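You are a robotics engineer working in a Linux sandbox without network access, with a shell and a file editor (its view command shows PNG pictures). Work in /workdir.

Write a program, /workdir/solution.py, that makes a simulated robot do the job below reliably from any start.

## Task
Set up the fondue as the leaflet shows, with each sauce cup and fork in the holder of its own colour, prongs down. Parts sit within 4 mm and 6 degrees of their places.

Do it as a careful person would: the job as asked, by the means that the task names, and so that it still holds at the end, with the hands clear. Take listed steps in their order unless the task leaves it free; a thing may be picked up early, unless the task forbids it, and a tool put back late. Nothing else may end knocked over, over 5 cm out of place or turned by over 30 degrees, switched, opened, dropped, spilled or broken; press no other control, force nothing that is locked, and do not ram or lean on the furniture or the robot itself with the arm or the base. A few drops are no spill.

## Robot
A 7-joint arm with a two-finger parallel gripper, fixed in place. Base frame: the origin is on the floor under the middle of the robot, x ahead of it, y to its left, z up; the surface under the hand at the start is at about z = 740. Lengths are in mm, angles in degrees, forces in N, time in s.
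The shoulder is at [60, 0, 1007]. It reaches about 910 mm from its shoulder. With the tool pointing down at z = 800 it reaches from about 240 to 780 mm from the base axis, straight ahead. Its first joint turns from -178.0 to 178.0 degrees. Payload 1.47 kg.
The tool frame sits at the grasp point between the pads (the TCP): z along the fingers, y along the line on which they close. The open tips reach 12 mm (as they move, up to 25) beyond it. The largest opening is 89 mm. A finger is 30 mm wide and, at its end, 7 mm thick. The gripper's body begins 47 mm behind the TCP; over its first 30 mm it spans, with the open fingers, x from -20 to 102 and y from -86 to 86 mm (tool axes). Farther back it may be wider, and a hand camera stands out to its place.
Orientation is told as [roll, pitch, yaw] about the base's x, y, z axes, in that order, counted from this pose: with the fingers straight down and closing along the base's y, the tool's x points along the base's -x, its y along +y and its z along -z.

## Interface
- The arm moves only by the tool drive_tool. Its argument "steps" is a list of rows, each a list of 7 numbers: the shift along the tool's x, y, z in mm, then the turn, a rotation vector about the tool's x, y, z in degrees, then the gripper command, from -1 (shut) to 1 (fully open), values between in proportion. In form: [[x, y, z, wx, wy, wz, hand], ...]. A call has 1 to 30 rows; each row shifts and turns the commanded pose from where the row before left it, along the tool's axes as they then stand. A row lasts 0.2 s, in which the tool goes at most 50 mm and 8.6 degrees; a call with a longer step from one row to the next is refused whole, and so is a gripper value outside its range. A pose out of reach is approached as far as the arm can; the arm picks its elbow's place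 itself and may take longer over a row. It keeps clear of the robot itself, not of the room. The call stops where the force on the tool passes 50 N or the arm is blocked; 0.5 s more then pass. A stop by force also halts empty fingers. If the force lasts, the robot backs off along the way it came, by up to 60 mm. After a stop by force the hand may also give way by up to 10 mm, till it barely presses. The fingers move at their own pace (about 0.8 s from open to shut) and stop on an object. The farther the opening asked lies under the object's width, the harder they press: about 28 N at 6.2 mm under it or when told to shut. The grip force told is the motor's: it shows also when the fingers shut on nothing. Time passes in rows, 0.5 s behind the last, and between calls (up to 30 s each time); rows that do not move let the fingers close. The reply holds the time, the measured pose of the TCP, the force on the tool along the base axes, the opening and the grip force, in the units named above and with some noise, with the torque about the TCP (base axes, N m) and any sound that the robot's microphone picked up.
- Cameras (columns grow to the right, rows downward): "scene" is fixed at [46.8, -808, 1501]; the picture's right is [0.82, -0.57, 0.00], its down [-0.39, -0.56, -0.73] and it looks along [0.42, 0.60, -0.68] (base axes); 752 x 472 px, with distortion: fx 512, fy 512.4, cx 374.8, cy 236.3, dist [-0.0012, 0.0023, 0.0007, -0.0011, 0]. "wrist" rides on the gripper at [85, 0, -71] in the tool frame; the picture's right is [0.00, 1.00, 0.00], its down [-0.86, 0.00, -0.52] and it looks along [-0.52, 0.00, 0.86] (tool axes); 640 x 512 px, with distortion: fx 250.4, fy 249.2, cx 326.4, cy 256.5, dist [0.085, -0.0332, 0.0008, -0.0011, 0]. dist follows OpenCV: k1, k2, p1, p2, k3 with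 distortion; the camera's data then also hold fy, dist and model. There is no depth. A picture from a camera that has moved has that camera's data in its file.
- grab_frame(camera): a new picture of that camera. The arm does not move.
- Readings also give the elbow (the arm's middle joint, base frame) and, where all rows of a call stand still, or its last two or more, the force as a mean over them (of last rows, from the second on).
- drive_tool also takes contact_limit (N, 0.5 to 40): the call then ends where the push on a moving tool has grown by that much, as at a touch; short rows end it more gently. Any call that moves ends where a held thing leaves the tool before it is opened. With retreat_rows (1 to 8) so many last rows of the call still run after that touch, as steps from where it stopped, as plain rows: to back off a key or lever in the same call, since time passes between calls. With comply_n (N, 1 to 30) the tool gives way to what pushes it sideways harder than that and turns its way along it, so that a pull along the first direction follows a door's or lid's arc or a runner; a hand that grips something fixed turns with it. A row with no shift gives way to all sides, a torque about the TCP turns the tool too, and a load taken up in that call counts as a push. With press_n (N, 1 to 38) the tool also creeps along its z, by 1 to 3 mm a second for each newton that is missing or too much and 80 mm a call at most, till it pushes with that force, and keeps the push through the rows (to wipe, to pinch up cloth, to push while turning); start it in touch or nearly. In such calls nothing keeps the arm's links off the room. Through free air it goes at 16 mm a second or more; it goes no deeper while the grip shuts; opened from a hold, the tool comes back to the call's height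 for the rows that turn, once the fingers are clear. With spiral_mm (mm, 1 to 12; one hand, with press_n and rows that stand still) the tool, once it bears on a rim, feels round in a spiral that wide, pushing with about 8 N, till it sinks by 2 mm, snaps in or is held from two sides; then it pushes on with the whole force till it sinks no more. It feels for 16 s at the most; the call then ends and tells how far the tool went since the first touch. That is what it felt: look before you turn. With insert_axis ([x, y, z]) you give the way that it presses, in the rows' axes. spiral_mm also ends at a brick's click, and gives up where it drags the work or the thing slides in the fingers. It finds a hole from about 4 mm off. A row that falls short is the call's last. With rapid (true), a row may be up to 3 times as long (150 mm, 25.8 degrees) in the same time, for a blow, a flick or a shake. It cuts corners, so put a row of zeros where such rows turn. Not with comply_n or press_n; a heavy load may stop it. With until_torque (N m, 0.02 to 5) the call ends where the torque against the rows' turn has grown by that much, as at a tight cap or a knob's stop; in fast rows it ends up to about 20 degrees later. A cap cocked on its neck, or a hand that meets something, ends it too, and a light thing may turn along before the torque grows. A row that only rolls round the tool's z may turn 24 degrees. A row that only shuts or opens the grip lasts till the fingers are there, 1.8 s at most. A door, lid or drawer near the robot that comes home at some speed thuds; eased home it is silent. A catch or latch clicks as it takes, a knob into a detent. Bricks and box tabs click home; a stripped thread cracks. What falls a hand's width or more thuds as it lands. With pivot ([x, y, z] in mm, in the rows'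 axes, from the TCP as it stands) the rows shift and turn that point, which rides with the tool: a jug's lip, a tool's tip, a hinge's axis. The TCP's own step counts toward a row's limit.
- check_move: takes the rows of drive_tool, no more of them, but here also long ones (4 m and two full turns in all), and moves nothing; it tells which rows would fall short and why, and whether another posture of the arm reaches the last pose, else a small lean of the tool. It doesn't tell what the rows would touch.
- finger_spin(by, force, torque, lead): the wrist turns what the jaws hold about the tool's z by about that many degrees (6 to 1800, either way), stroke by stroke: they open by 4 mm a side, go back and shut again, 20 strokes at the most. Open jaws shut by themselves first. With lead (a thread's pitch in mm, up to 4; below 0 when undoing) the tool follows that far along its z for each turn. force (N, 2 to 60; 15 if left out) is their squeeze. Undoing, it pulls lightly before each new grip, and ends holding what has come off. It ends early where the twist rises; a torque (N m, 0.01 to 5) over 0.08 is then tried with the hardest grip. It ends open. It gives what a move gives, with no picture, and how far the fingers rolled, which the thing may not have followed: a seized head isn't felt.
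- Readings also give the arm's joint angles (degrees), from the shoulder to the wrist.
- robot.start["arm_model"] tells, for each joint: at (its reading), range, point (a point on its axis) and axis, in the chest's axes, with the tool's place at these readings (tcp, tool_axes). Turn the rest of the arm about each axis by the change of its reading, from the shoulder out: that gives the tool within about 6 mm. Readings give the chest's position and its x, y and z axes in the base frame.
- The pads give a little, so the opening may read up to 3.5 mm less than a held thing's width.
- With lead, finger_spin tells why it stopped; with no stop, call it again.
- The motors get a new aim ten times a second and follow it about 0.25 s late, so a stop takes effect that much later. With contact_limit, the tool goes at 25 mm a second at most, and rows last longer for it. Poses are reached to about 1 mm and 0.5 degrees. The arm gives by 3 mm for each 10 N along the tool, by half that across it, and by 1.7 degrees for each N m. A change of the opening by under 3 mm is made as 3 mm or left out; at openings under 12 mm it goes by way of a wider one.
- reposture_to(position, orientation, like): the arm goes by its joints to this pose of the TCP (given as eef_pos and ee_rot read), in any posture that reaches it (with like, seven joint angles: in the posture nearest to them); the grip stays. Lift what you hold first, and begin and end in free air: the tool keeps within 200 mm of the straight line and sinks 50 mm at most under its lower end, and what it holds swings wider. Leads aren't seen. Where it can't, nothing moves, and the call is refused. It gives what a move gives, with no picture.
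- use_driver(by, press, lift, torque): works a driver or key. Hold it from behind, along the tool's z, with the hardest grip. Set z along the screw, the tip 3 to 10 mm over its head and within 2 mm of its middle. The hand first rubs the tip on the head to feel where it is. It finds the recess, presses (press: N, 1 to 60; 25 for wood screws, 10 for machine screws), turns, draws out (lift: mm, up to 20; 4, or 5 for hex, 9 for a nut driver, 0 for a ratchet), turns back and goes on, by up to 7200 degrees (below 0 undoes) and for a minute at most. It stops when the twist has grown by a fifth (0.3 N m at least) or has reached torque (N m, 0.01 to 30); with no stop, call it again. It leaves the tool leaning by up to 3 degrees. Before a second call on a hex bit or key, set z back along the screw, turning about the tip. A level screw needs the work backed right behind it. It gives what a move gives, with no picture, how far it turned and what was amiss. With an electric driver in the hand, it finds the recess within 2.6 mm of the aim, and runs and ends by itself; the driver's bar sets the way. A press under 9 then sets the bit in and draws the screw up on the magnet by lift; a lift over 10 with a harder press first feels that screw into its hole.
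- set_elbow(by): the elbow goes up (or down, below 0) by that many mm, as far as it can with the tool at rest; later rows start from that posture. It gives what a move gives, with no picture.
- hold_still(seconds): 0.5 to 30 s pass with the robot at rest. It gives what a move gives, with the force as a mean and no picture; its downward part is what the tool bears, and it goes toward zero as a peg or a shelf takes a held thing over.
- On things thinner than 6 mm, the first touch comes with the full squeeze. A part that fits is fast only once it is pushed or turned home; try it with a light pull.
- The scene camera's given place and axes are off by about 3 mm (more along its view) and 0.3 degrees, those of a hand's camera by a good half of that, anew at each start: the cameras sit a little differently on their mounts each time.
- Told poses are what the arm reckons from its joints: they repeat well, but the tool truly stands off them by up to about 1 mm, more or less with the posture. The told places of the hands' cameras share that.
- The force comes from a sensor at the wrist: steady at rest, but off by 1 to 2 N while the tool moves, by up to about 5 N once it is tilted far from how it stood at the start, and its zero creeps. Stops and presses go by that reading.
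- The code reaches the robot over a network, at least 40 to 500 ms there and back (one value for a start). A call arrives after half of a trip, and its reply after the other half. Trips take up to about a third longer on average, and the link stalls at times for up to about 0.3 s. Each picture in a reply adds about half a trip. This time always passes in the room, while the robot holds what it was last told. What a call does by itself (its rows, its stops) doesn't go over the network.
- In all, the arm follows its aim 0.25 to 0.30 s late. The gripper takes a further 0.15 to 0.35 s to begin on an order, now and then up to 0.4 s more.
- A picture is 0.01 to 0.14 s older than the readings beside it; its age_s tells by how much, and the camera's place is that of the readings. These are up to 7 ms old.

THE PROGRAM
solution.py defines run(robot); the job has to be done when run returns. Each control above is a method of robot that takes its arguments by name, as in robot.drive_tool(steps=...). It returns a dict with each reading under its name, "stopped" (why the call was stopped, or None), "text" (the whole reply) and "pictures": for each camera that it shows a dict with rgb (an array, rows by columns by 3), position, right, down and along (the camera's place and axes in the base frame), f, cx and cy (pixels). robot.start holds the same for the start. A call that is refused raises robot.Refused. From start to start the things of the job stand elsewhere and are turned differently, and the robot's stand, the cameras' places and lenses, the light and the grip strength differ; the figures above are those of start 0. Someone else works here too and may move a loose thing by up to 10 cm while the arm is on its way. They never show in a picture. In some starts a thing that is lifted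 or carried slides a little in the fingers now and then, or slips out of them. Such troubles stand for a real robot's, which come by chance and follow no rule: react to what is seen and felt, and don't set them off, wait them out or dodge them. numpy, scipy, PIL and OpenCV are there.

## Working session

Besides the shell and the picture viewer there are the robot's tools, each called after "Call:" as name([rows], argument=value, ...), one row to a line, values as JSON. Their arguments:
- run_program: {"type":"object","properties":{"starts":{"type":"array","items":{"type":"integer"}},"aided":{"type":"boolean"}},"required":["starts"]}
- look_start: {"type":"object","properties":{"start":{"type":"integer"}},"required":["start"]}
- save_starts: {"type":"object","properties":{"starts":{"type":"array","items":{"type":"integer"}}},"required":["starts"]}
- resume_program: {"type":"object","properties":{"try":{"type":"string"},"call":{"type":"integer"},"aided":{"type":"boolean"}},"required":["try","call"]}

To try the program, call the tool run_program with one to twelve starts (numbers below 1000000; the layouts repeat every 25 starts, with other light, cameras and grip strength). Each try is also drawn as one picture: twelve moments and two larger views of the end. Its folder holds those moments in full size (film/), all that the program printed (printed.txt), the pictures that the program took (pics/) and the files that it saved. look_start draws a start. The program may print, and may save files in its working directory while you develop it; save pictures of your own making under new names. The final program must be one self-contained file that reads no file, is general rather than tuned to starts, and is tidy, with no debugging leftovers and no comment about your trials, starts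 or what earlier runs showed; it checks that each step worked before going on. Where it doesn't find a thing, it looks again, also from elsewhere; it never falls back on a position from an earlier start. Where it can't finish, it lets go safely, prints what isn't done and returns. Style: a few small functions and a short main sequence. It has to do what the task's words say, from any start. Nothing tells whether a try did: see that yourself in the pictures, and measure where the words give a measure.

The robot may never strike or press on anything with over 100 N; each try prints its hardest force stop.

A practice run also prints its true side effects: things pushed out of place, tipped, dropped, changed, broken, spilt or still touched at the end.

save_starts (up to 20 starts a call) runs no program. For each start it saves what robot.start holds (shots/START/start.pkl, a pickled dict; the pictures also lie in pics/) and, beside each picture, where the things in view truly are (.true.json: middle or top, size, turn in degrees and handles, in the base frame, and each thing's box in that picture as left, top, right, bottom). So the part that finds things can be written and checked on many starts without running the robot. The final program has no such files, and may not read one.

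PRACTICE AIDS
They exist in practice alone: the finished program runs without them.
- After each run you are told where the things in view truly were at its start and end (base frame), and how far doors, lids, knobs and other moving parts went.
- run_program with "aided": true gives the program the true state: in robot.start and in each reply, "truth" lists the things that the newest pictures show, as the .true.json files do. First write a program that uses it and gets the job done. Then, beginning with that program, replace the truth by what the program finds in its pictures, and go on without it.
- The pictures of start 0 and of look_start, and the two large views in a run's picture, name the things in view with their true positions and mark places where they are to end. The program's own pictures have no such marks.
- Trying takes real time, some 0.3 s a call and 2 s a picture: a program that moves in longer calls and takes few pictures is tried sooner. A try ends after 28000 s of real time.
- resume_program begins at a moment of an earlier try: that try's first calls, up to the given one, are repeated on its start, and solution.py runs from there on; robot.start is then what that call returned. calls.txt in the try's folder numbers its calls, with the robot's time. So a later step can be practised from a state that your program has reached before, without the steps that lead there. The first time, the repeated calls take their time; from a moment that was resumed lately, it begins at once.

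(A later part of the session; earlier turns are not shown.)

```bash
cd /workdir && cat src/g_job.py
```

```text
# ---------------------------------------------------------------- finding things

PLAIN, SURE, LIKELY = 0.33, 0.24, 0.08  # scores of a sighting
MOUNT = np.array([1.5, 1.5, 2.5, 0.2, 0.2, 0.2])  # how far the camera may sit off its told place
# Camera stations: place in the slab's frame, heading and tilt of the hand.
OVER_SLAB = [(10, 70, 270, 270, 15), (70, 0, 270, 180, 15), (10, -70, 270, 90, 15)]
OVER_TABLE = [(40, 200, 370, 110, 15), (80, 330, 370, 200, 15), (20, -260, 370, 250, 15), (70, -350, 370, 170, 15)]
OVER_RIM = [(0, 480, 400, 250, 10), (180, 280, 400, 190, 30), (-40, 100, 420, 100, 10), (-40, -100, 420, 260, 10),
            (180, -280, 400, 170, 30), (0, -480, 400, 110, 10)]


def look_from(bench, frame, x, y, z, heading, tilt):
    """A view from a station given in a frame, or from as near to it as the arm gets."""
    tool = frame @ shift(x, y, z) @ turn(z=heading) @ turn(y=tilt) @ DOWN @ shift(*-bench.optics.place[:3, 3])
    inward = np.sign(500 - np.hypot(*tool[:2, 3])) * np.array(polar(1, bearing(tool[:3, 3])))
    tools = (shift(*inward * distance) @ tool for distance in range(0, 400, 25))
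    with suppress(Trouble):
        travel(bench, *islice((tool for tool in tools if bench.arm.chain.posture(tool) is not None), 5))
    return bench.look()


def look_around(bench, point, height=290):
    """Views of a point from the robot's side and from both flanks."""
    frame = shift(*point[:2], min(point[2], TABLE + 120) + height) @ turn(z=bearing(point))
    return [look_from(bench, frame, *station) for station in ((-20, 80, 0, 250, 15), (30, 0, 0, 180, 18), (-20, -80, 0, 110, 15))]


def supported(bench, thing, pose):
    """Whether the thing at this pose neither sinks into the table or the slab nor floats."""
    points = put(pose, thing.shape.bulk)
    x, y, z = put(inv(bench.slab.pose), points).T
    height = (z - SLAB_TOP * (np.hypot(x, y) < 138)).min()
    return height > -4 and (height < 4 or KDTree(bench.obstacles(without=thing)).query(points)[0].min() < 9)


def locate(bench, thing, views, middle, reach, fallen=False):
    """The best pose and its score for the thing as it is laid out, or also as it may have fallen."""
    shape, rests = thing.shape, [shift(z=TABLE) @ (np.eye(4) if thing.rest is None else thing.rest)]
    taken = np.array([[0, 0, 0], *(other.middle() for other in bench.known(without=thing))])
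    DUMP(bench, thing, views, middle, reach) if fallen else 0  # DBG
    for view in views:
        view.hide(bench.bulk(without=thing), -6)
    rests += [shift(z=TABLE + height) @ rest for rest in shape.rests() for height in (0, SLAB_TOP) if fallen]
    found = [(1.15, *best_of(shape, views, search_level(shape, views, rest, middle, reach), FLAT, taken)) for rest in rests]
    if fallen:
        found += [(1, *best_of(shape, views, search_fallen(shape, views, middle, reach), FREE, taken))]
        found += [(1.15, *settle(shape, views, thing.pose, FREE / 3))] if thing.pose is not None else []
        found = [(favour * (1 if supported(bench, thing, pose) else 0.6), pose, score) for favour, pose, score in found]
    pose, score = max(((pose, favour * score) for favour, pose, score in found), key=last)
    log("  spot", thing.name, len(views), reach, [round(float(f[0] * f[2]), 2) for f in found], ERR(thing, pose))  # DBG
    DRAW(views[-1], thing, pose)  # DBG
    return pose @ turn(z=bearing(pose[2, :2])) if thing.period == 15 and lean(pose) > 5 else pose, score


def spot(bench, thing, views, middle, reach):
    """Searches the views for the thing as it is laid out; tells whether it was found."""
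    pose, score = locate(bench, thing, views, middle, reach)
    if score > SURE:
        thing.pose, thing.berth = pose, None if thing.mount is None else put(pose, thing.mount)
    return score > SURE


def find(bench, part):
    """Looks for the part around where it was, then all over the table. A doubtful sighting gets a closer look."""
    bench.arm.set_opening(89)
    middle = bench.slab.middle() if part.pose is None else part.middle()
    views, found = look_around(bench, middle), []
    for stations, reach in (([], 170), (OVER_TABLE, 800), (OVER_RIM, 800)):
        views += [look_from(bench, bench.slab.pose, *station) for station in stations]
        pose, score = locate(bench, part, views, middle, reach, fallen=True)
        if stations or score < PLAIN:
            near = put(pose, part.shape.middle())
            pose, score = locate(bench, part, look_around(bench, near, 250), near, 80, fallen=True)
        found.append((pose, score, score / (1 + (gap(pose, shift(*middle)) / 450) ** 2)))
        if score > SURE:
            break
    pose, score, _ = max(found, key=last)
    if score < 2 * LIKELY:
        raise Trouble(f"the {part.name} is nowhere to be seen")
    part.pose = pose


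def find_slab(bench):
    """Finds the slab; gives the views used."""
    scene = bench.robot.start["pictures"]["scene"]
    middle = np.array(scene["position"]) + np.array(scene["along"]) * (TABLE - scene["position"][2]) / scene["along"][2]
    views = []
    for aside in (0, 25, -25):
        views.append(look_from(bench, shift(z=TABLE) @ turn(z=bearing(middle) + aside), 560, 0, 400, 180, 18))
        if spot(bench, bench.slab, views, middle, 500):
            return views
    raise Trouble("the slab is nowhere to be seen")


def balance_colours(bench, views):
    """Takes the camera's colour cast from the grey stone of the slab."""
    bare = put(bench.slab.pose, np.r_[circle(SLAB_TOP, 88, count=60), circle(SLAB_TOP, 46, count=30)])
    stone = np.median(np.vstack([view.image[view.cells(view.pixels(bare)[0])] for view in views]), 0)
    bench.optics.balance = stone.mean() / stone


def calibrate(bench, views):
    """Fits the slab's pose together with the camera's true place on the hand, from several first guesses of that."""
    slab, optics, found = bench.slab, bench.optics, []
    for optics.error in motions(RANDOM.normal(0, np.linspace(0, 1.5, 24)[:, None] * MOUNT)):
        pose, agreement = fit(slab.shape, views, slab.pose, (*FLAT, *MOUNT), reaches=(8, 6, 4, 3, 2))
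        found.append((pose, optics.error, agreement))
    pose, optics.error, _ = max(found, key=last)
    slab.pose = fit(slab.shape, views, pose, (*FLAT, *MOUNT), reaches=(2, 2, 1.5))[0]


def survey(bench):
    """Finds everything on the table, and how the camera truly sits on the hand."""
    slab, (leaflet, bowl) = bench.slab, bench.others
    unwind(bench)
    views = find_slab(bench)
    balance_colours(bench, views[-1:])
    views += [look_from(bench, slab.pose, *station) for station in OVER_TABLE]
    if not spot(bench, leaflet, views, slab.pose[:3, 3], 600):
        views += [look_from(bench, slab.pose, *station) for station in OVER_RIM]
        spot(bench, leaflet, views, slab.pose[:3, 3], 600)
    close = [views[0]] + [look_from(bench, slab.pose, *station) for station in OVER_SLAB]
    views += close[1:]
    close[0].free = close[0].hand
    calibrate(bench, close)
    log("SLAB", ERR(slab, slab.pose), bench.optics.error[:3, 3], rotvec(bench.optics.error))  # DBG
    balance_colours(bench, close[1:])
    for stations in ([], [], OVER_RIM, []):
        unseen = [part for part in bench.parts if part.pose is None]
        views += [look_from(bench, slab.pose, *station) for station in stations if unseen]
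        for thing in sorted(unseen, key=lambda part: -len(part.shape.bulk)) + [bowl] * (bowl.pose is None):
            spot(bench, thing, views, slab.pose[:3, 3], 750)
    legs = [part for part in bench.parts if part.name == "iron leg" and part.pose is not None]
    for leg in legs:
        leg.berth = put(shift(*leg.pose[:3, 3]) @ turn(z=bearing(legs[0].middle() - legs[-1].middle())), leg.mount)
    for part in bench.parts:
        if part.pose is None:
            find(bench, part)


def refit(bench, thing, views, spread, frame=None):
    """The thing's pose near the noted one in the views, or None if it does not show there."""
    for view in views:
        view.hide(bench.bulk(without=thing))
    pose, score = settle(thing.shape, views, thing.pose, np.array(spread), frame)
    if thing is not bench.held or lean(pose) > 45:
        pose, score = or_double(thing.shape, views, pose, score, 1.15, np.array(spread), frame)
    log("  refit", thing.name, score, "moved", (pose - thing.pose)[:3, 3], rotvec(pose @ inv(thing.pose)), ERR(thing, pose))  # DBG
    DRAW(view, thing, pose)  # DBG
    return pose if score > LIKELY else None


def look_over(bench):
    """Views of the slab. If it has been pushed, its noted pose follows, and so do those of the seated parts."""
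    slab, views = bench.slab, look_around(bench, bench.slab.middle())
    pose = refit(bench, slab, views, (10, 10, 0, 0, 0, 3))
    if pose is not None and gap(pose, slab.pose) > 2:
        log("NOTE slab follows", (pose - slab.pose)[:3, 3])  # DBG
        for thing in [*(part for part in bench.parts if part.done), slab]:
            thing.pose = pose @ inv(slab.pose) @ thing.pose
    return views


# ---------------------------------------------------------------- the steps

FEELING = [(0, 0), *((1.7, angle) for angle in (0, 180, 60, 240, 120, 300)),
           *((3.4, angle) for angle in (0, 180, 45, 225, 135, 315, 90, 270)), (5.5, 0), (5.5, 180)]


def shove(bench, part):
    """Pushes a part that leaves no room for the fingers to a freer place."""
    options = sorted(shoves(bench, part), key=first)[:12]
    bench.arm.set_opening(0)
    _, start, end = options[travel(bench, *(option[1] for option in options))]
    log("NOTE shove", start[:3, 3], end[:3, 3])  # DBG
    if lower(bench.arm, start) < 2:
        bench.arm.slide(end, 5, contact_limit=5)
        part.pose = shift(*(bench.arm.aim - start)[:3, 3]) @ part.pose
    rise_clear(bench)


def approach(bench, part):
    """Brings the open hand over the part, as last seen from there; gives the grip."""
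    for _ in range(5):
        grip = choose_grip(bench, part)
        if grip is None:
            shove(bench, part)
            raise Trouble(f"there was no room to grip the {part.name}")
        planned = part.pose
        bench.arm.set_opening(part.width + part.spare)
        travel(bench, planned @ grip)
        pose = refit(bench, part, [bench.look()], (3, 3, 0.7, 0, 0, 3 if part.period > 15 or lean(planned) > 20 else 0))
        if pose is None:
            find(bench, part)
            continue
        part.pose = pose
        if gap(planned @ grip, pose @ grip) < 6:
            return grip
    raise Trouble(f"the {part.name} does not stay in sight")


def lower(arm, tool, beyond=0):
    """Goes level to above the tool pose, then down to it or beyond till a touch; gives the height left above it."""
    arm.slide(shift(z=arm.aim[2, 3] - tool[2, 3]) @ tool)
    arm.slide(shift(z=-beyond) @ tool, 3 if beyond else 5, contact_limit=4 if beyond else 5)
    return arm.pose[2, 3] - tool[2, 3]


def pick(bench, part):
    arm = bench.arm
    grip = approach(bench, part)
    if lower(arm, part.pose @ grip) > 3:
        raise Trouble(f"the fingers met something beside the {part.name}")
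    arm.set_opening(0)
    bench.held, bench.grip = part, inv(part.pose) @ arm.pose
    check_hold(bench)
    if not any(grip is usual for usual in part.grips):
        rise_clear(bench)
        check_hold(bench)
        measure(bench, bench.look())


def holding(bench):
    return bench.held is not None and abs(bench.arm.opening - bench.held.width) < 3


def check_hold(bench):
    if not holding(bench):
        raise Trouble(f"the {bench.held.name} is not in the fingers")


def measure(bench, view):
    """Sees how the held part lies in the fingers."""
    part = bench.held
    part.pose = view.tool @ inv(bench.grip)
    play = CROSS_PLAY if abs(bench.grip[2, 2]) < 0.6 else part.play
    for _ in range(3):
        before, pose = part.pose, refit(bench, part, [view], play, view.tool @ shift(z=12))
        part.pose = before if pose is None else pose
        if gap(before, part.pose) < 4:
            break
    bench.grip = inv(part.pose) @ view.tool


def slab_drift(bench, view):
    """The small shift with which the slab shows from here."""
    pose = refit(bench, bench.slab, [view], (1.2, 1.2, 0.5, 0, 0, 0.3))
    return np.eye(4) if pose is None else pose @ inv(bench.slab.pose)


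def insert(bench, part):
    """Carries the held part to its seat and feels it in."""
    arm, ground = bench.arm, bench.ground(without=part)
    seats = [seat for _, seat in sorted(turns(bench, ground, part, bench.slab.pose @ part.seat, bench.grip), key=first)[:6]]
    if not seats:
        raise Trouble(f"the {part.name} has to be laid down and taken anew")
    seat = seats[travel(bench, *(seat @ bench.grip for seat in seats))]
    for count, (distance, angle) in enumerate(FEELING):
        check_hold(bench)
        if count % 4 < 2:
            view = bench.look()
            measure(bench, view)
            drift = slab_drift(bench, view)
        tool = drift @ seat @ bench.grip
        height = lower(arm, shift(*polar(distance, angle + bearing(tool[:3, 1]) + 90)) @ tool, part.depth + 3)
        log("  feel", part.name, count, bool(arm.stopped), height)  # DBG
        check_hold(bench)
        if not arm.stopped:
            rise_clear(bench)
        elif height < part.depth + 0.4 * count:
            return
        else:
            arm.lift(7)
    raise Trouble(f"the {part.name} does not go into its seat")


def sway(bench, fork, foot, room):
    """Opens the fingers by the room; gives how far the fork's top then tips along them and towards one of them."""
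    bench.arm.set_opening(fork.width + room)
    bench.arm.wait(1.5)
    fork.pose = foot
    pose = refit(bench, fork, [bench.look()], (0.3, 0.3, 0.3, 1.2, 2, 0), foot)
    log("  sway", *((0, 0) if pose is None else put(inv(foot) @ pose, [0, 0, 200])[:2]), room)  # DBG
    return (0, 0) if pose is None else put(inv(foot) @ pose, [0, 0, 200])[:2]


def balance(bench, fork):
    """Lets the fork go between barely open fingers, and takes and rights it again as long as it tips."""
    arm = bench.arm
    foot = arm.aim @ inv(bench.grip)
    for _ in range(15):
        along, aside = sway(bench, fork, foot, 5.5)
        if abs(along) < 4.5 and abs(aside) < 2.4:
            along, aside = sway(bench, fork, foot, 18)
            if np.hypot(along, aside) < 5:
                return
        arm.slide(foot @ turn(y=np.degrees(along / 200)) @ bench.grip, 3)
        arm.set_opening(0)
        check_hold(bench)
        foot = foot @ turn(0.15 * np.sign(aside) * (abs(along) < 4.5), -0.25 * np.sign(along) * (abs(along) > 2))
        arm.slide(foot @ bench.grip, 3)


def release(bench):
    """Opens the fingers and takes the hand up, clear of everything."""
    arm, part = bench.arm, bench.held
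    part.pose, bench.held = arm.pose @ inv(bench.grip), None
    arm.set_opening(part.width + max(part.spare - 4, 6))
    rise_clear(bench)


def at_seat(bench, part):
    """Whether the part's noted pose is in its seat."""
    error = inv(bench.slab.pose @ part.seat) @ part.pose
    aside = np.hypot(*put(error, part.shape.middle())[:2])
    spin = wrap(bearing(error[:3, 0]), part.period) * (part.period > 15)
    return aside < 3.8 and abs(error[2, 3]) < min(part.depth + 0.6, 4) and lean(error) < 2.5 + part.depth / 2 and abs(spin) < 4.5


def confirm(bench, part, views):
    """Notes whether the part shows in its seat."""
    pose = refit(bench, part, views, (1.2, 1.2, 1, 1.5, 1.5, 1))
    part.pose = part.pose if pose is None else pose
    log("  confirm", part.name, (inv(bench.slab.pose @ part.seat) @ part.pose)[:3, 3], lean(part.pose), "TRUE", SEATERR(bench, part))  # DBG
    log("NOTE doubt", part.name) if pose is None or not at_seat(bench, part) else 0  # DBG
    part.done = pose is not None and at_seat(bench, part)


def set_aside(bench):
    """Takes the held part down onto a free piece of the table."""
    part, ground, crowd = bench.held, bench.ground(without=bench.held), bench.obstacles(without=bench.held)[:, :2]
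    spots = put(bench.slab.pose, lattice(range(-90, 91, 30), range(-420, 421, 30), [0]))
    spots = sorted(spots, key=lambda at: gap(shift(*at), bench.arm.aim) / 20 - min(np.hypot(*(crowd - at[:2]).T).min(), 150))
    grip = shift(z=8) @ laid_down(part, bench.grip) @ bench.grip
    places = (place for at in spots for _, place in islice(turns(bench, ground, part, shift(*at), grip, 30), 3))
    tools = [place @ grip for place in islice(places, 18)]
    lower(bench.arm, tools[travel(bench, *tools)], 16)


def let_go(bench):
    """Sets down what is still in the fingers, and takes the hand up."""
    try:
        if holding(bench):
            set_aside(bench)
    except (Trouble, bench.robot.Refused):
        if holding(bench):
            bench.arm.slide(shift(z=TABLE - bench.arm.aim[2, 3]) @ bench.arm.aim, 4, contact_limit=4)
    if bench.held is not None:
        release(bench)
    rise_clear(bench)


def recover(bench, part):
    """Frees the hand and finds out how things stand after a mishap."""
    let_go(bench)
    look_over(bench)
    find(bench, part)
    part.done = at_seat(bench, part)


def transfer(bench, part):
    pick(bench, part)
    insert(bench, part)
    if part.tippy:
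        balance(bench, part)
    release(bench)
    confirm(bench, part, [bench.look()])


def install(bench, part):
    """Puts one part into its seat, starting over where something goes wrong."""
    for attempt in range(12):
        log("PART", part.name)  # DBG
        try:
            if attempt or part.tried:
                recover(bench, part)
            if not part.done:
                transfer(bench, part)
        except (Trouble, bench.robot.Refused) as trouble:
            print(f"{part.name}: {trouble}") if "stopped on its way" not in str(trouble) else 0  # DBG
            #FINAL print(f"{part.name}: {trouble}")
            log("TROUBLE", trouble)  # DBG
        if part.done:
            return
    raise Trouble(f"the {part.name} could not be seated")


def inspect(bench):
    """Checks that the parts which nothing covers are still in their seats."""
    log("PART", "inspect")  # DBG
    views = look_over(bench)
    for part in bench.parts:
        if part.name.endswith(("sauce cup", "guard", "fork")):
            confirm(bench, part, views)


def missing(bench):
    return [part for part in bench.parts if not part.done]


def run(robot):
    bench = Bench(robot)
    try:
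        survey(bench)
        for _ in range(4):
            if missing(bench):
                for part in missing(bench):
                    install(bench, part)
                inspect(bench)
    except (Trouble, robot.Refused) as trouble:
        print(f"Stopped: {trouble}")
    let_go(bench)
    bench.arm.lift(80)
    FINISH(bench)  # DBG
    print("Not done: " + ", ".join(part.name for part in missing(bench)) if missing(bench) else "The fondue is set up.")
```

```bash
cd /workdir && cat src/b_shapes.py src/e_bench.py
```

```text
# ---------------------------------------------------------------- what things look like

# hue and its tolerance, least and most saturation, least and most brightness (1 is the picture's median)
COLOURS = {"blue": (222, 30, 0.25, 2, 0.1, 9), "green": (120, 50, 0.2, 2, 0.1, 9), "red": (1, 10, 0.4, 2, 0.1, 9),
           "orange": (15, 9, 0.35, 2, 0.4, 9), "yellow": (42, 10, 0.6, 2, 0.2, 9), "brass": (39, 13, 0.58, 2, 0.2, 9),
           "stone": (0, 999, -1, 0.27, 0.25, 9), "steel": (0, 999, -1, 0.27, 0.25, 9), "white": (0, 999, -1, 0.24, 0.7, 9),
           "iron": (0, 999, -1, 0.68, -1, 0.65), "slim iron": (0, 999, -1, 0.68, -1, 0.75), "gel": (200, 18.5, 0.15, 2, 0.3, 9)}


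class Shape:
    """Edges, colours and bulk of a thing in its own frame, whose z points up from the middle of its foot."""

    def __init__(self, doubles=(), most_lean=180):
        self.edges, self.walls, self.bulk, self.coats = np.zeros((0, 12)), np.zeros((0, 6)), np.zeros((0, 3)), []
        self.doubles = doubles  # poses in which it looks nearly the same
        self.most_lean = most_lean  # it does not come to rest leaning by more

    def rims(self, z, *radii, at=(0, 0), up=1, out=0):
        """Adds circular edges between a face that looks up (1) or down (-1) and a wall that looks out (1) or in (-1)."""
        for radius in radii:
            points = circle(z, radius, at, int(12 + radius / 2))
            outward = unit(points - [*at, z])
            faces = np.c_[np.tile([0, 0, up], (len(points), 1)), 0.4 * out * outward]
            self.edges = np.r_[self.edges, np.c_[points, np.cross([0, 0, 1], outward), faces]]
        return self

    def turned(self, *profile, at=(0, 0)):
        """Adds a round wall through the given (z, radius) pairs."""
        for (z0, r0), (z1, r1) in zip(profile, profile[1:]):
            count = int(np.hypot(z1 - z0, r1 - r0) / 6) + 2
            for z, radius in np.linspace((z0, r0), (z1, r1), count):
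                self.solid(circle(z, radius, at, int(radius) + 2))
            for z, radius in np.linspace((z0, r0), (z1, r1), count + 2)[1:-1]:
                self.walls = np.r_[self.walls, [[*at, z, radius, (r1 - r0) / (z1 - z0), side] for side in (-1, 1)]]
        return self

    def border(self, *corners):
        for a, b in zip(np.array(corners), np.array(corners[1:])):
            points = np.linspace(a, b, int(np.sqrt(np.linalg.norm(b - a))) + 2)[1:-1]
            self.edges = np.r_[self.edges, np.c_[points, np.tile([*unit(b - a), 0, 0, 1, 0, 0, -1], (len(points), 1))]]
        return self

    def solid(self, points):
        self.bulk = np.r_[self.bulk, points]
        return self

    def coat(self, colour, inside, outside, weight=1.0, up=0):
        """Adds points that show the colour (with up, only from above), and points around them that do not."""
        self.coats.append((colour, np.vstack(inside), np.vstack(outside), up, weight))
        return self

    def middle(self):
        return np.array([0, 0, self.bulk[:, 2].max() / 2])

    def resting(self, tilt, spin=0):
        """The pose in which it touches a level surface at height zero, tilted so, with its middle over the origin."""
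        pose = turn(y=-tilt) @ turn(z=spin) @ shift(*-self.middle())
        return shift(z=-put(pose, self.bulk)[:, 2].min()) @ pose

    def rests(self):
        """How it may come to rest: upright, on its side or upside down."""
        side = min(map(self.resting, range(86, 99, 2)), key=lambda pose: put(pose, self.middle())[2])
        return [pose for pose in (np.eye(4), side, self.resting(180)) if lean(pose) <= self.most_lean]

    def outline(self, eyes):
        """For each eye: points and directions of the edges and silhouettes, and which of them face it."""
        sight = unit(eyes[:, None] - self.edges[:, :3])
        facing = np.maximum(*(np.einsum("ijk,jk->ij", sight, face) for face in np.hsplit(self.edges[:, 6:], 2))) > 0.06
        x, y, z, radius, slope, side = self.walls.T
        ahead, aside, height = eyes[:, :1] - x, eyes[:, 1:2] - y, eyes[:, 2:] - z
        cosine = (radius + slope * height) / np.hypot(ahead, aside)
        angle = np.arctan2(aside, ahead) + side * np.arccos(np.clip(cosine, -1, 1))
        c, s = np.cos(angle), np.sin(angle)
        walls = np.stack(np.broadcast_arrays(x + radius * c, y + radius * s, z, slope * c, slope * s, 1), -1)
        lines = np.concatenate([np.tile(self.edges[:, :6], (len(eyes), 1, 1)), walls], 1)
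        return lines[..., :3], lines[..., 3:], np.c_[facing, abs(cosine) < 0.9]


def end_for_end(length):
    return shift(z=length) @ turn(x=180)


SLAB_TOP = 18
SOCKETS = [polar(65, angle) for angle in (0, 120, 240)]
HOLDERS = {"yellow": polar(111, -135), "blue": polar(111, 45), "red": polar(111, 135), "green": polar(111, -45)}
TUBES = {"blue": polar(126, 15), "yellow": polar(126, -100), "red": polar(126, 100), "green": polar(126, -15)}


def slab_shape():
    shape = Shape().rims(16, 144.6).rims(18.5, 30, 33.1).solid(circle(14, 143, count=120))
    for at in SOCKETS:
        shape.turned((18, 10), (39, 10), at=at).rims(39, 6.1, 10, at=at)
    for colour, at in HOLDERS.items():
        shape.solid(circle(21, 26, at)).rims(22.5, 23.3, 28, at=at)
        shape.coat(colour, [circle(22, 25.5, at, 8)], [circle(18, 14, at, 6)])
    for colour, at in TUBES.items():
        shape.turned((18, 8.3), (87, 8.3), at=at).rims(86.7, 4.8, 8.3, at=at)
        shape.coat(colour, [lattice([at[0]], [at[1]], range(25, 90, 15))], [circle(18, 24, at, 3)])
    return shape.coat("stone", [circle(18, 85, count=9)], [circle(0, 165, count=12)])


def burner_shape():
    shape = Shape().turned((1, 29), (17, 29)).rims(17.4, 29.1, out=1).rims(16.6, 22.8).rims(0.6, 28.9, up=-1, out=1)
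    return shape.coat("steel", [circle(15, 26, count=12), circle(6, 12, count=6)], [circle(z, 45, count=7) for z in (-4, 22)])


def tin_shape():
    shape = Shape([end_for_end(32)]).turned((0, 21.9), (31, 21.9)).solid(circle(33, 16)).solid(circle(33, 8))
    shape.rims(0.6, 21.7, up=-1, out=1).rims(30.9, 21.8, out=1).rims(32.9, 19.15)
    shape.coat("blue", [circle(32, 15, count=9), circle(5, 17, count=9)], [circle(z, 41, count=7) for z in (-6, 38)])
    return shape.coat("gel", [circle(33, 14, count=9)], [circle(38, 41, count=7)], up=1)


def crown_shape():
    shape = Shape([end_for_end(17)]).turned((0, 27), (13, 27)).solid(circle(17, 22)).solid(circle(17, 14))
    shape.rims(0.7, 26.9, up=-1, out=1).rims(17, 24.95).rims(17, 10.7, out=-1).rims(0, 23.3, up=-1)
    around = [circle(-6, 45, count=7), circle(23, 45, count=7), circle(21, 4, count=2)]
    return shape.coat("brass", [circle(14, 22, count=9), circle(4, 24, count=7)], around)


def cup_shape(colour):
    shape = Shape().turned((8, 25), (35, 27.7)).rims(35.6, 27.9, out=1).rims(35.6, 24.7).rims(4.7, 24, up=-1, out=1)
    shape.rims(0.3, 22, up=-1, out=-1).solid(circle(0, 22))
    return shape.coat(colour, [circle(33, 24, count=12), circle(8, 18, count=6)], [circle(z, 47, count=7) for z in (-6, 42)])


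def leg_shape():
    shape = Shape([end_for_end(105)], most_lean=130).turned((0, 5.7), (91, 5.7)).turned((94, 3.7), (103, 3.7))
    shape.turned((1, 5.7), (12, 5.7)).turned((95, 3.7), (104, 3.7)).rims(105, 2.3, out=1).rims(0.4, 5.8, up=-1, out=1)
    return shape.coat("slim iron", [lattice([0], [0], range(20, 101, 10))], [lattice([-11, 11], [-11, 11], [30, 60, 90, 120])])


def ring_shape():
    shape = Shape([turn(z=angle) for angle in range(-60, 60, 2) if abs(angle) > 4], most_lean=95).turned((1, 55.8), (15, 55.8))
    shape.solid(circle(15, 48, count=48)).rims(15.6, 47.1, 55.75).rims(1.4, 55.9, up=-1, out=1).rims(0.8, 47.2, up=-1, out=-1)
    for at in SOCKETS:
        shape.turned((1, 11.5), (15, 11.5), at=at).rims(15, 5.1, 11.5, at=at)
    between_eyes = put(turn(z=60), circle(8, 71, count=3))
    shape.coat("iron", [circle(8, 51.5, count=18)], [circle(8, 33, count=9), put(turn(z=20), between_eyes), between_eyes])
    return shape.coat("iron", [circle(12, 71, count=3)], [between_eyes])


def pot_shape():
    shape = Shape([turn(z=angle) for angle in range(-90, 90, 2) if abs(angle) > 4]).turned((12, 60), (73, 61))
    shape.solid(circle(0, 46, count=48)).rims(74, 61.9, out=1).rims(74, 57.7).rims(11, 60, up=-1, out=1)
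    for side in (-1, 1):
        shape.border((64 * side, -15.3, 63), (85.5 * side, -15.3, 63), (85.5 * side, 15.3, 63), (64 * side, 15.3, 63))
        shape.solid(lattice(np.arange(66, 87, 6.5) * side, range(-15, 16, 6), [54, 63]))
    shape.coat("orange", [circle(72, 60, count=18)], [circle(74, 45, count=9), circle(40, 100, count=9)])
    return shape.coat("orange", [lattice([-80, -68, 68, 80], [-10, 10], [63])], [lattice([-80, 80], [-24, 24], [63])])


def guard_shape():
    shape = Shape().turned((6.7, 64), (20, 27.5), (31, 27.5)).solid(circle(0, 55, count=48))
    shape.rims(6.7, 64.05, out=1).rims(31.1, 24.95)
    return shape.coat("steel", [circle(9, 57, count=12), circle(17, 38, count=6)], [circle(5, 76, count=12)])


def fork_shape(colour):
    shape = Shape([end_for_end(356)], most_lean=130).solid(lattice([0], [0], range(0, 35, 4)))
    shape.turned((35, 1.8), (133, 1.8)).turned((138, 5.9), (215, 5.9)).turned((195, 5.9), (217, 5.9))
    shape.rims(220, 4.4, out=1).rims(138.5, 5.9, up=-1, out=1).rims(135, 4, up=-1, out=1)
    shape.coat(colour, [lattice([0], [0], range(139, 218, 6))],
               [lattice([0], [-14, 0, 14], [126, 229]), lattice([0], [-14, 14], [150, 177, 204])])
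    return shape.coat("stone", [lattice([0], [0], range(40, 130, 9))], [lattice([0], [0], range(230, 320, 9))], 0.25)


def leaflet_shape():
    tilted = shift(z=4) @ turn(y=-60)
    shape = Shape().border(*put(tilted, [(300, -210, 0), (0, -210, 0), (0, 210, 0), (300, 210, 0), (300, -210, 0)]))
    shape.solid(put(tilted, lattice(range(0, 301, 10), range(-210, 211, 10), [0])))
    inside = [lattice([6], range(-180, 181, 40), [0]), lattice(range(10, 200, 40), [-203, 203], [0])]
    outside = [lattice([-14], range(-180, 181, 40), [0]), lattice(range(0, 30, 10), [-225, 225], [0])]
    return shape.coat("white", [put(tilted, np.vstack(inside))], [put(tilted, np.vstack(outside))])


def bowl_shape():
    shape = Shape().turned((0, 25), (34, 37.5)).rims(34, 37.5).solid(lattice(*[range(-18, 19, 6)] * 2, [50]))
    return shape.coat("white", [circle(30, 11, count=9)], [circle(34, 35, count=9), circle(10, 60, count=9)])


# ---------------------------------------------------------------- the things on the table

CROSS_PLAY = (2.5, 0.5, 1.5, 0.1, 4, 0.1)  # of a rod that is held across


@dataclass(eq=False)
class Thing:
    name: str
    shape: Shape
    seat: np.ndarray = None  # where it belongs, in the slab's frame
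    depth: float = 0  # it is in its seat when it stops less than this above it
    width: float = 0  # between the fingers
    grips: list = ()  # tool poses in its own frame, the best first
    rescue: list = ()  # more of them, for when it has fallen
    period: int = 15  # it is the same after a turn by this much
    play: tuple = (2.5, 0.7, 3.5, 1.5, 3, 1.5)  # how it may shift and turn in the fingers
    rest: np.ndarray = None  # how it is laid out, if not upright on the table
    mount: np.ndarray = None  # bulk of what it is laid out in
    tippy: bool = False  # it leans in its seat unless it is let go just right
    berth: np.ndarray = None  # its mount, where it was found
    pose: np.ndarray = None
    spare: float = 22  # how much wider than the thing the fingers open
    tried: tuple = ()  # tool poses by which it was to be taken
    done: bool = False  # it was in its seat when last seen

    def middle(self):
        return put(self.pose, self.shape.middle())


def grips(width, low, pitches=(0, 20, 35, -20, 45, -35), sides=(0,), turns=(0,)):
    """Tool poses whose finger tips come down to the height low, about the axis or on a wall to its side."""
    poses = []
    for pitch, angle, side in product(pitches, turns, sides):
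        slant = np.sin(np.radians(pitch))
        tips = turn(z=angle + 180 * (side < 0)) @ shift(-9 * (slant if side else np.sign(slant)), side, low + 15 * abs(slant))
        poses.append(tips @ turn(y=pitch) @ shift(z=finger_reach(width)) @ DOWN)
    return poses


def cross_grips(heights, pitches, depths):
    """Tool poses across a rod at the given heights, with the fingers' corners reaching past its axis by the depths."""
    return [shift(np.sign(pitch) * (15 * abs(np.cos(np.radians(pitch))) - depth), 0, height) @ turn(y=pitch)
            @ shift(z=finger_reach(12)) @ DOWN for height, depth, pitch in product(heights, depths, pitches)]


def round_part(name, shape, seat, depth, width, low):
    """A part that is taken across its width, also when it lies on its side or upside down."""
    rescue = [inv(rest) @ grip for rest in shape.rests()[1:]
              for grip in grips(width, max(put(rest, shape.middle())[2] - 14, 3), (60, 50, -35, 35, 0), turns=(0, 180))]
    return Thing(name, shape, seat, depth, width, grips(width, low), rescue)


def fondue_parts():
    """The parts in the leaflet's order."""
    block, across = lattice(range(-25, 26, 5), np.linspace(-22, 22, 10), [17]), range(-15, 16, 5)
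    rack = np.r_[lattice([7], across, [194, 199, 204]), lattice([4], across, [50, 55, 60]),
                 lattice([-13.6], across, range(15, 206, 5))]
    leg_rescue = cross_grips((74, 55, 88, 30, 10), (60, 75, 45, 90, -60, -45, -90, 115, -115), (8, 4.5, 2.5, 0.6))
    fork_rescue = cross_grips((157, 180, 200, 143), (75, 90, 60, 105, -75, -90), (11, 4.5, 2.5))
    return [
        round_part("burner cup", burner_shape(), shift(z=18), 2.6, 57.6, 5.5),
        round_part("fuel tin", tin_shape(), shift(z=22), 4, 43.5, 17),
        round_part("burner crown", crown_shape(), shift(z=40.5), 3.5, 53.6, 3.5),
        *(round_part(f"{colour} sauce cup", cup_shape(colour), shift(*at, 18), 3, 55.2, 16) for colour, at in HOLDERS.items()),
        *(Thing("iron leg", leg_shape(), shift(*at, 18), 8, 12, grips(12, 64), leg_rescue, play=(0.7, 0.3, 3, 0.2, 0.3, 0.2),
                rest=shift(z=6), mount=block) for at in SOCKETS),
        Thing("pot ring", ring_shape(), shift(z=109.7), 3.5, 10.4, grips(10, 2.5, (0, 10, -10), (50, -50), (90, 70, 110)),
              grips(10, 2.5, (0, 25, -25, 40, -40), (50, -50), (90, 60, 120)), period=120),
        Thing("fondue pot", pot_shape(), shift(z=120) @ turn(z=90), 2.2, 6.7,
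              grips(7, 44, (0, 15, -15, 30), (58.5, -58.5), (0, 25, -25, 45, -45)),
              grips(7, 55, (0, 25, -25, 45, -45), (58.5, -58.5), (0, 30, -30, 60, -60, 90)), period=180),
        Thing("splash guard", guard_shape(), shift(z=188), 3, 55.2, grips(55, 20.5)),
        *(Thing(f"{colour} fondue fork", fork_shape(colour), shift(*at, 18), 8, 11.5, cross_grips([157], (75, 90), [11]),
                fork_rescue, play=CROSS_PLAY, rest=shift(z=22) @ turn(y=-90), mount=rack, tippy=True) for colour, at in TUBES.items())]


class Ground:
    """Height map of the table and of what stands on it."""

    def __init__(self, points):
        self.heights = {0: np.full((1100, 1100), TABLE, np.float32)}
        np.maximum.at(self.heights[0], self.cells(points), points[:, 2])

    @staticmethod
    def cells(points):
        return tuple(np.moveaxis(points[..., :2] / 2 + 550, -1, 0).astype(int).clip(0, 1099))

    def rise(self, points, margin):
        """How far the points have to go up to clear everything within the margin around them."""
        if margin not in self.heights:
            disc = cv2.getStructuringElement(cv2.MORPH_ELLIPSE, (margin + 1, margin + 1))
            self.heights[margin] = cv2.dilate(self.heights[0], disc)
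        return (self.heights[margin][self.cells(points)] - points[..., 2]).max(-1)


class Bench:
    """The robot, and what it knows of the table."""

    def __init__(self, robot):
        self.robot, self.arm = robot, Arm(robot)
        self.optics = Optics(robot.start, self.arm.pose)
        self.slab, self.parts = Thing("slab", slab_shape()), fondue_parts()
        self.others = [Thing("leaflet", leaflet_shape()), Thing("bowl", bowl_shape())]
        self.base = np.vstack([circle(1050, radius, self.arm.chain.points[0], 90) for radius in range(10, 110, 10)])
        self.held = self.grip = None

    def known(self, without=None):
        things = [self.slab, *self.others, *self.parts]
        return [thing for thing in things if thing.pose is not None and thing is not without]

    def bulk(self, without=None):
        return np.vstack([np.zeros((0, 3)), *(put(thing.pose, thing.shape.bulk) for thing in self.known(without))])

    def obstacles(self, without=None):
        points = [self.base, self.bulk(without), *(part.berth for part in self.parts if part.berth is not None)]
        if self.slab.pose is not None:
            points += [put(self.slab.pose, circle(SLAB_TOP, radius, count=150)) for radius in range(0, 144, 6)]
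        return np.vstack(points)

    def ground(self, without=None):
        return Ground(self.obstacles(without))

    def look(self):
        reply = self.robot.grab_frame(camera="wrist")
        TRUTH(reply)  # DBG
        return View(reply["pictures"]["wrist"], self.optics, self.arm.opening)
```

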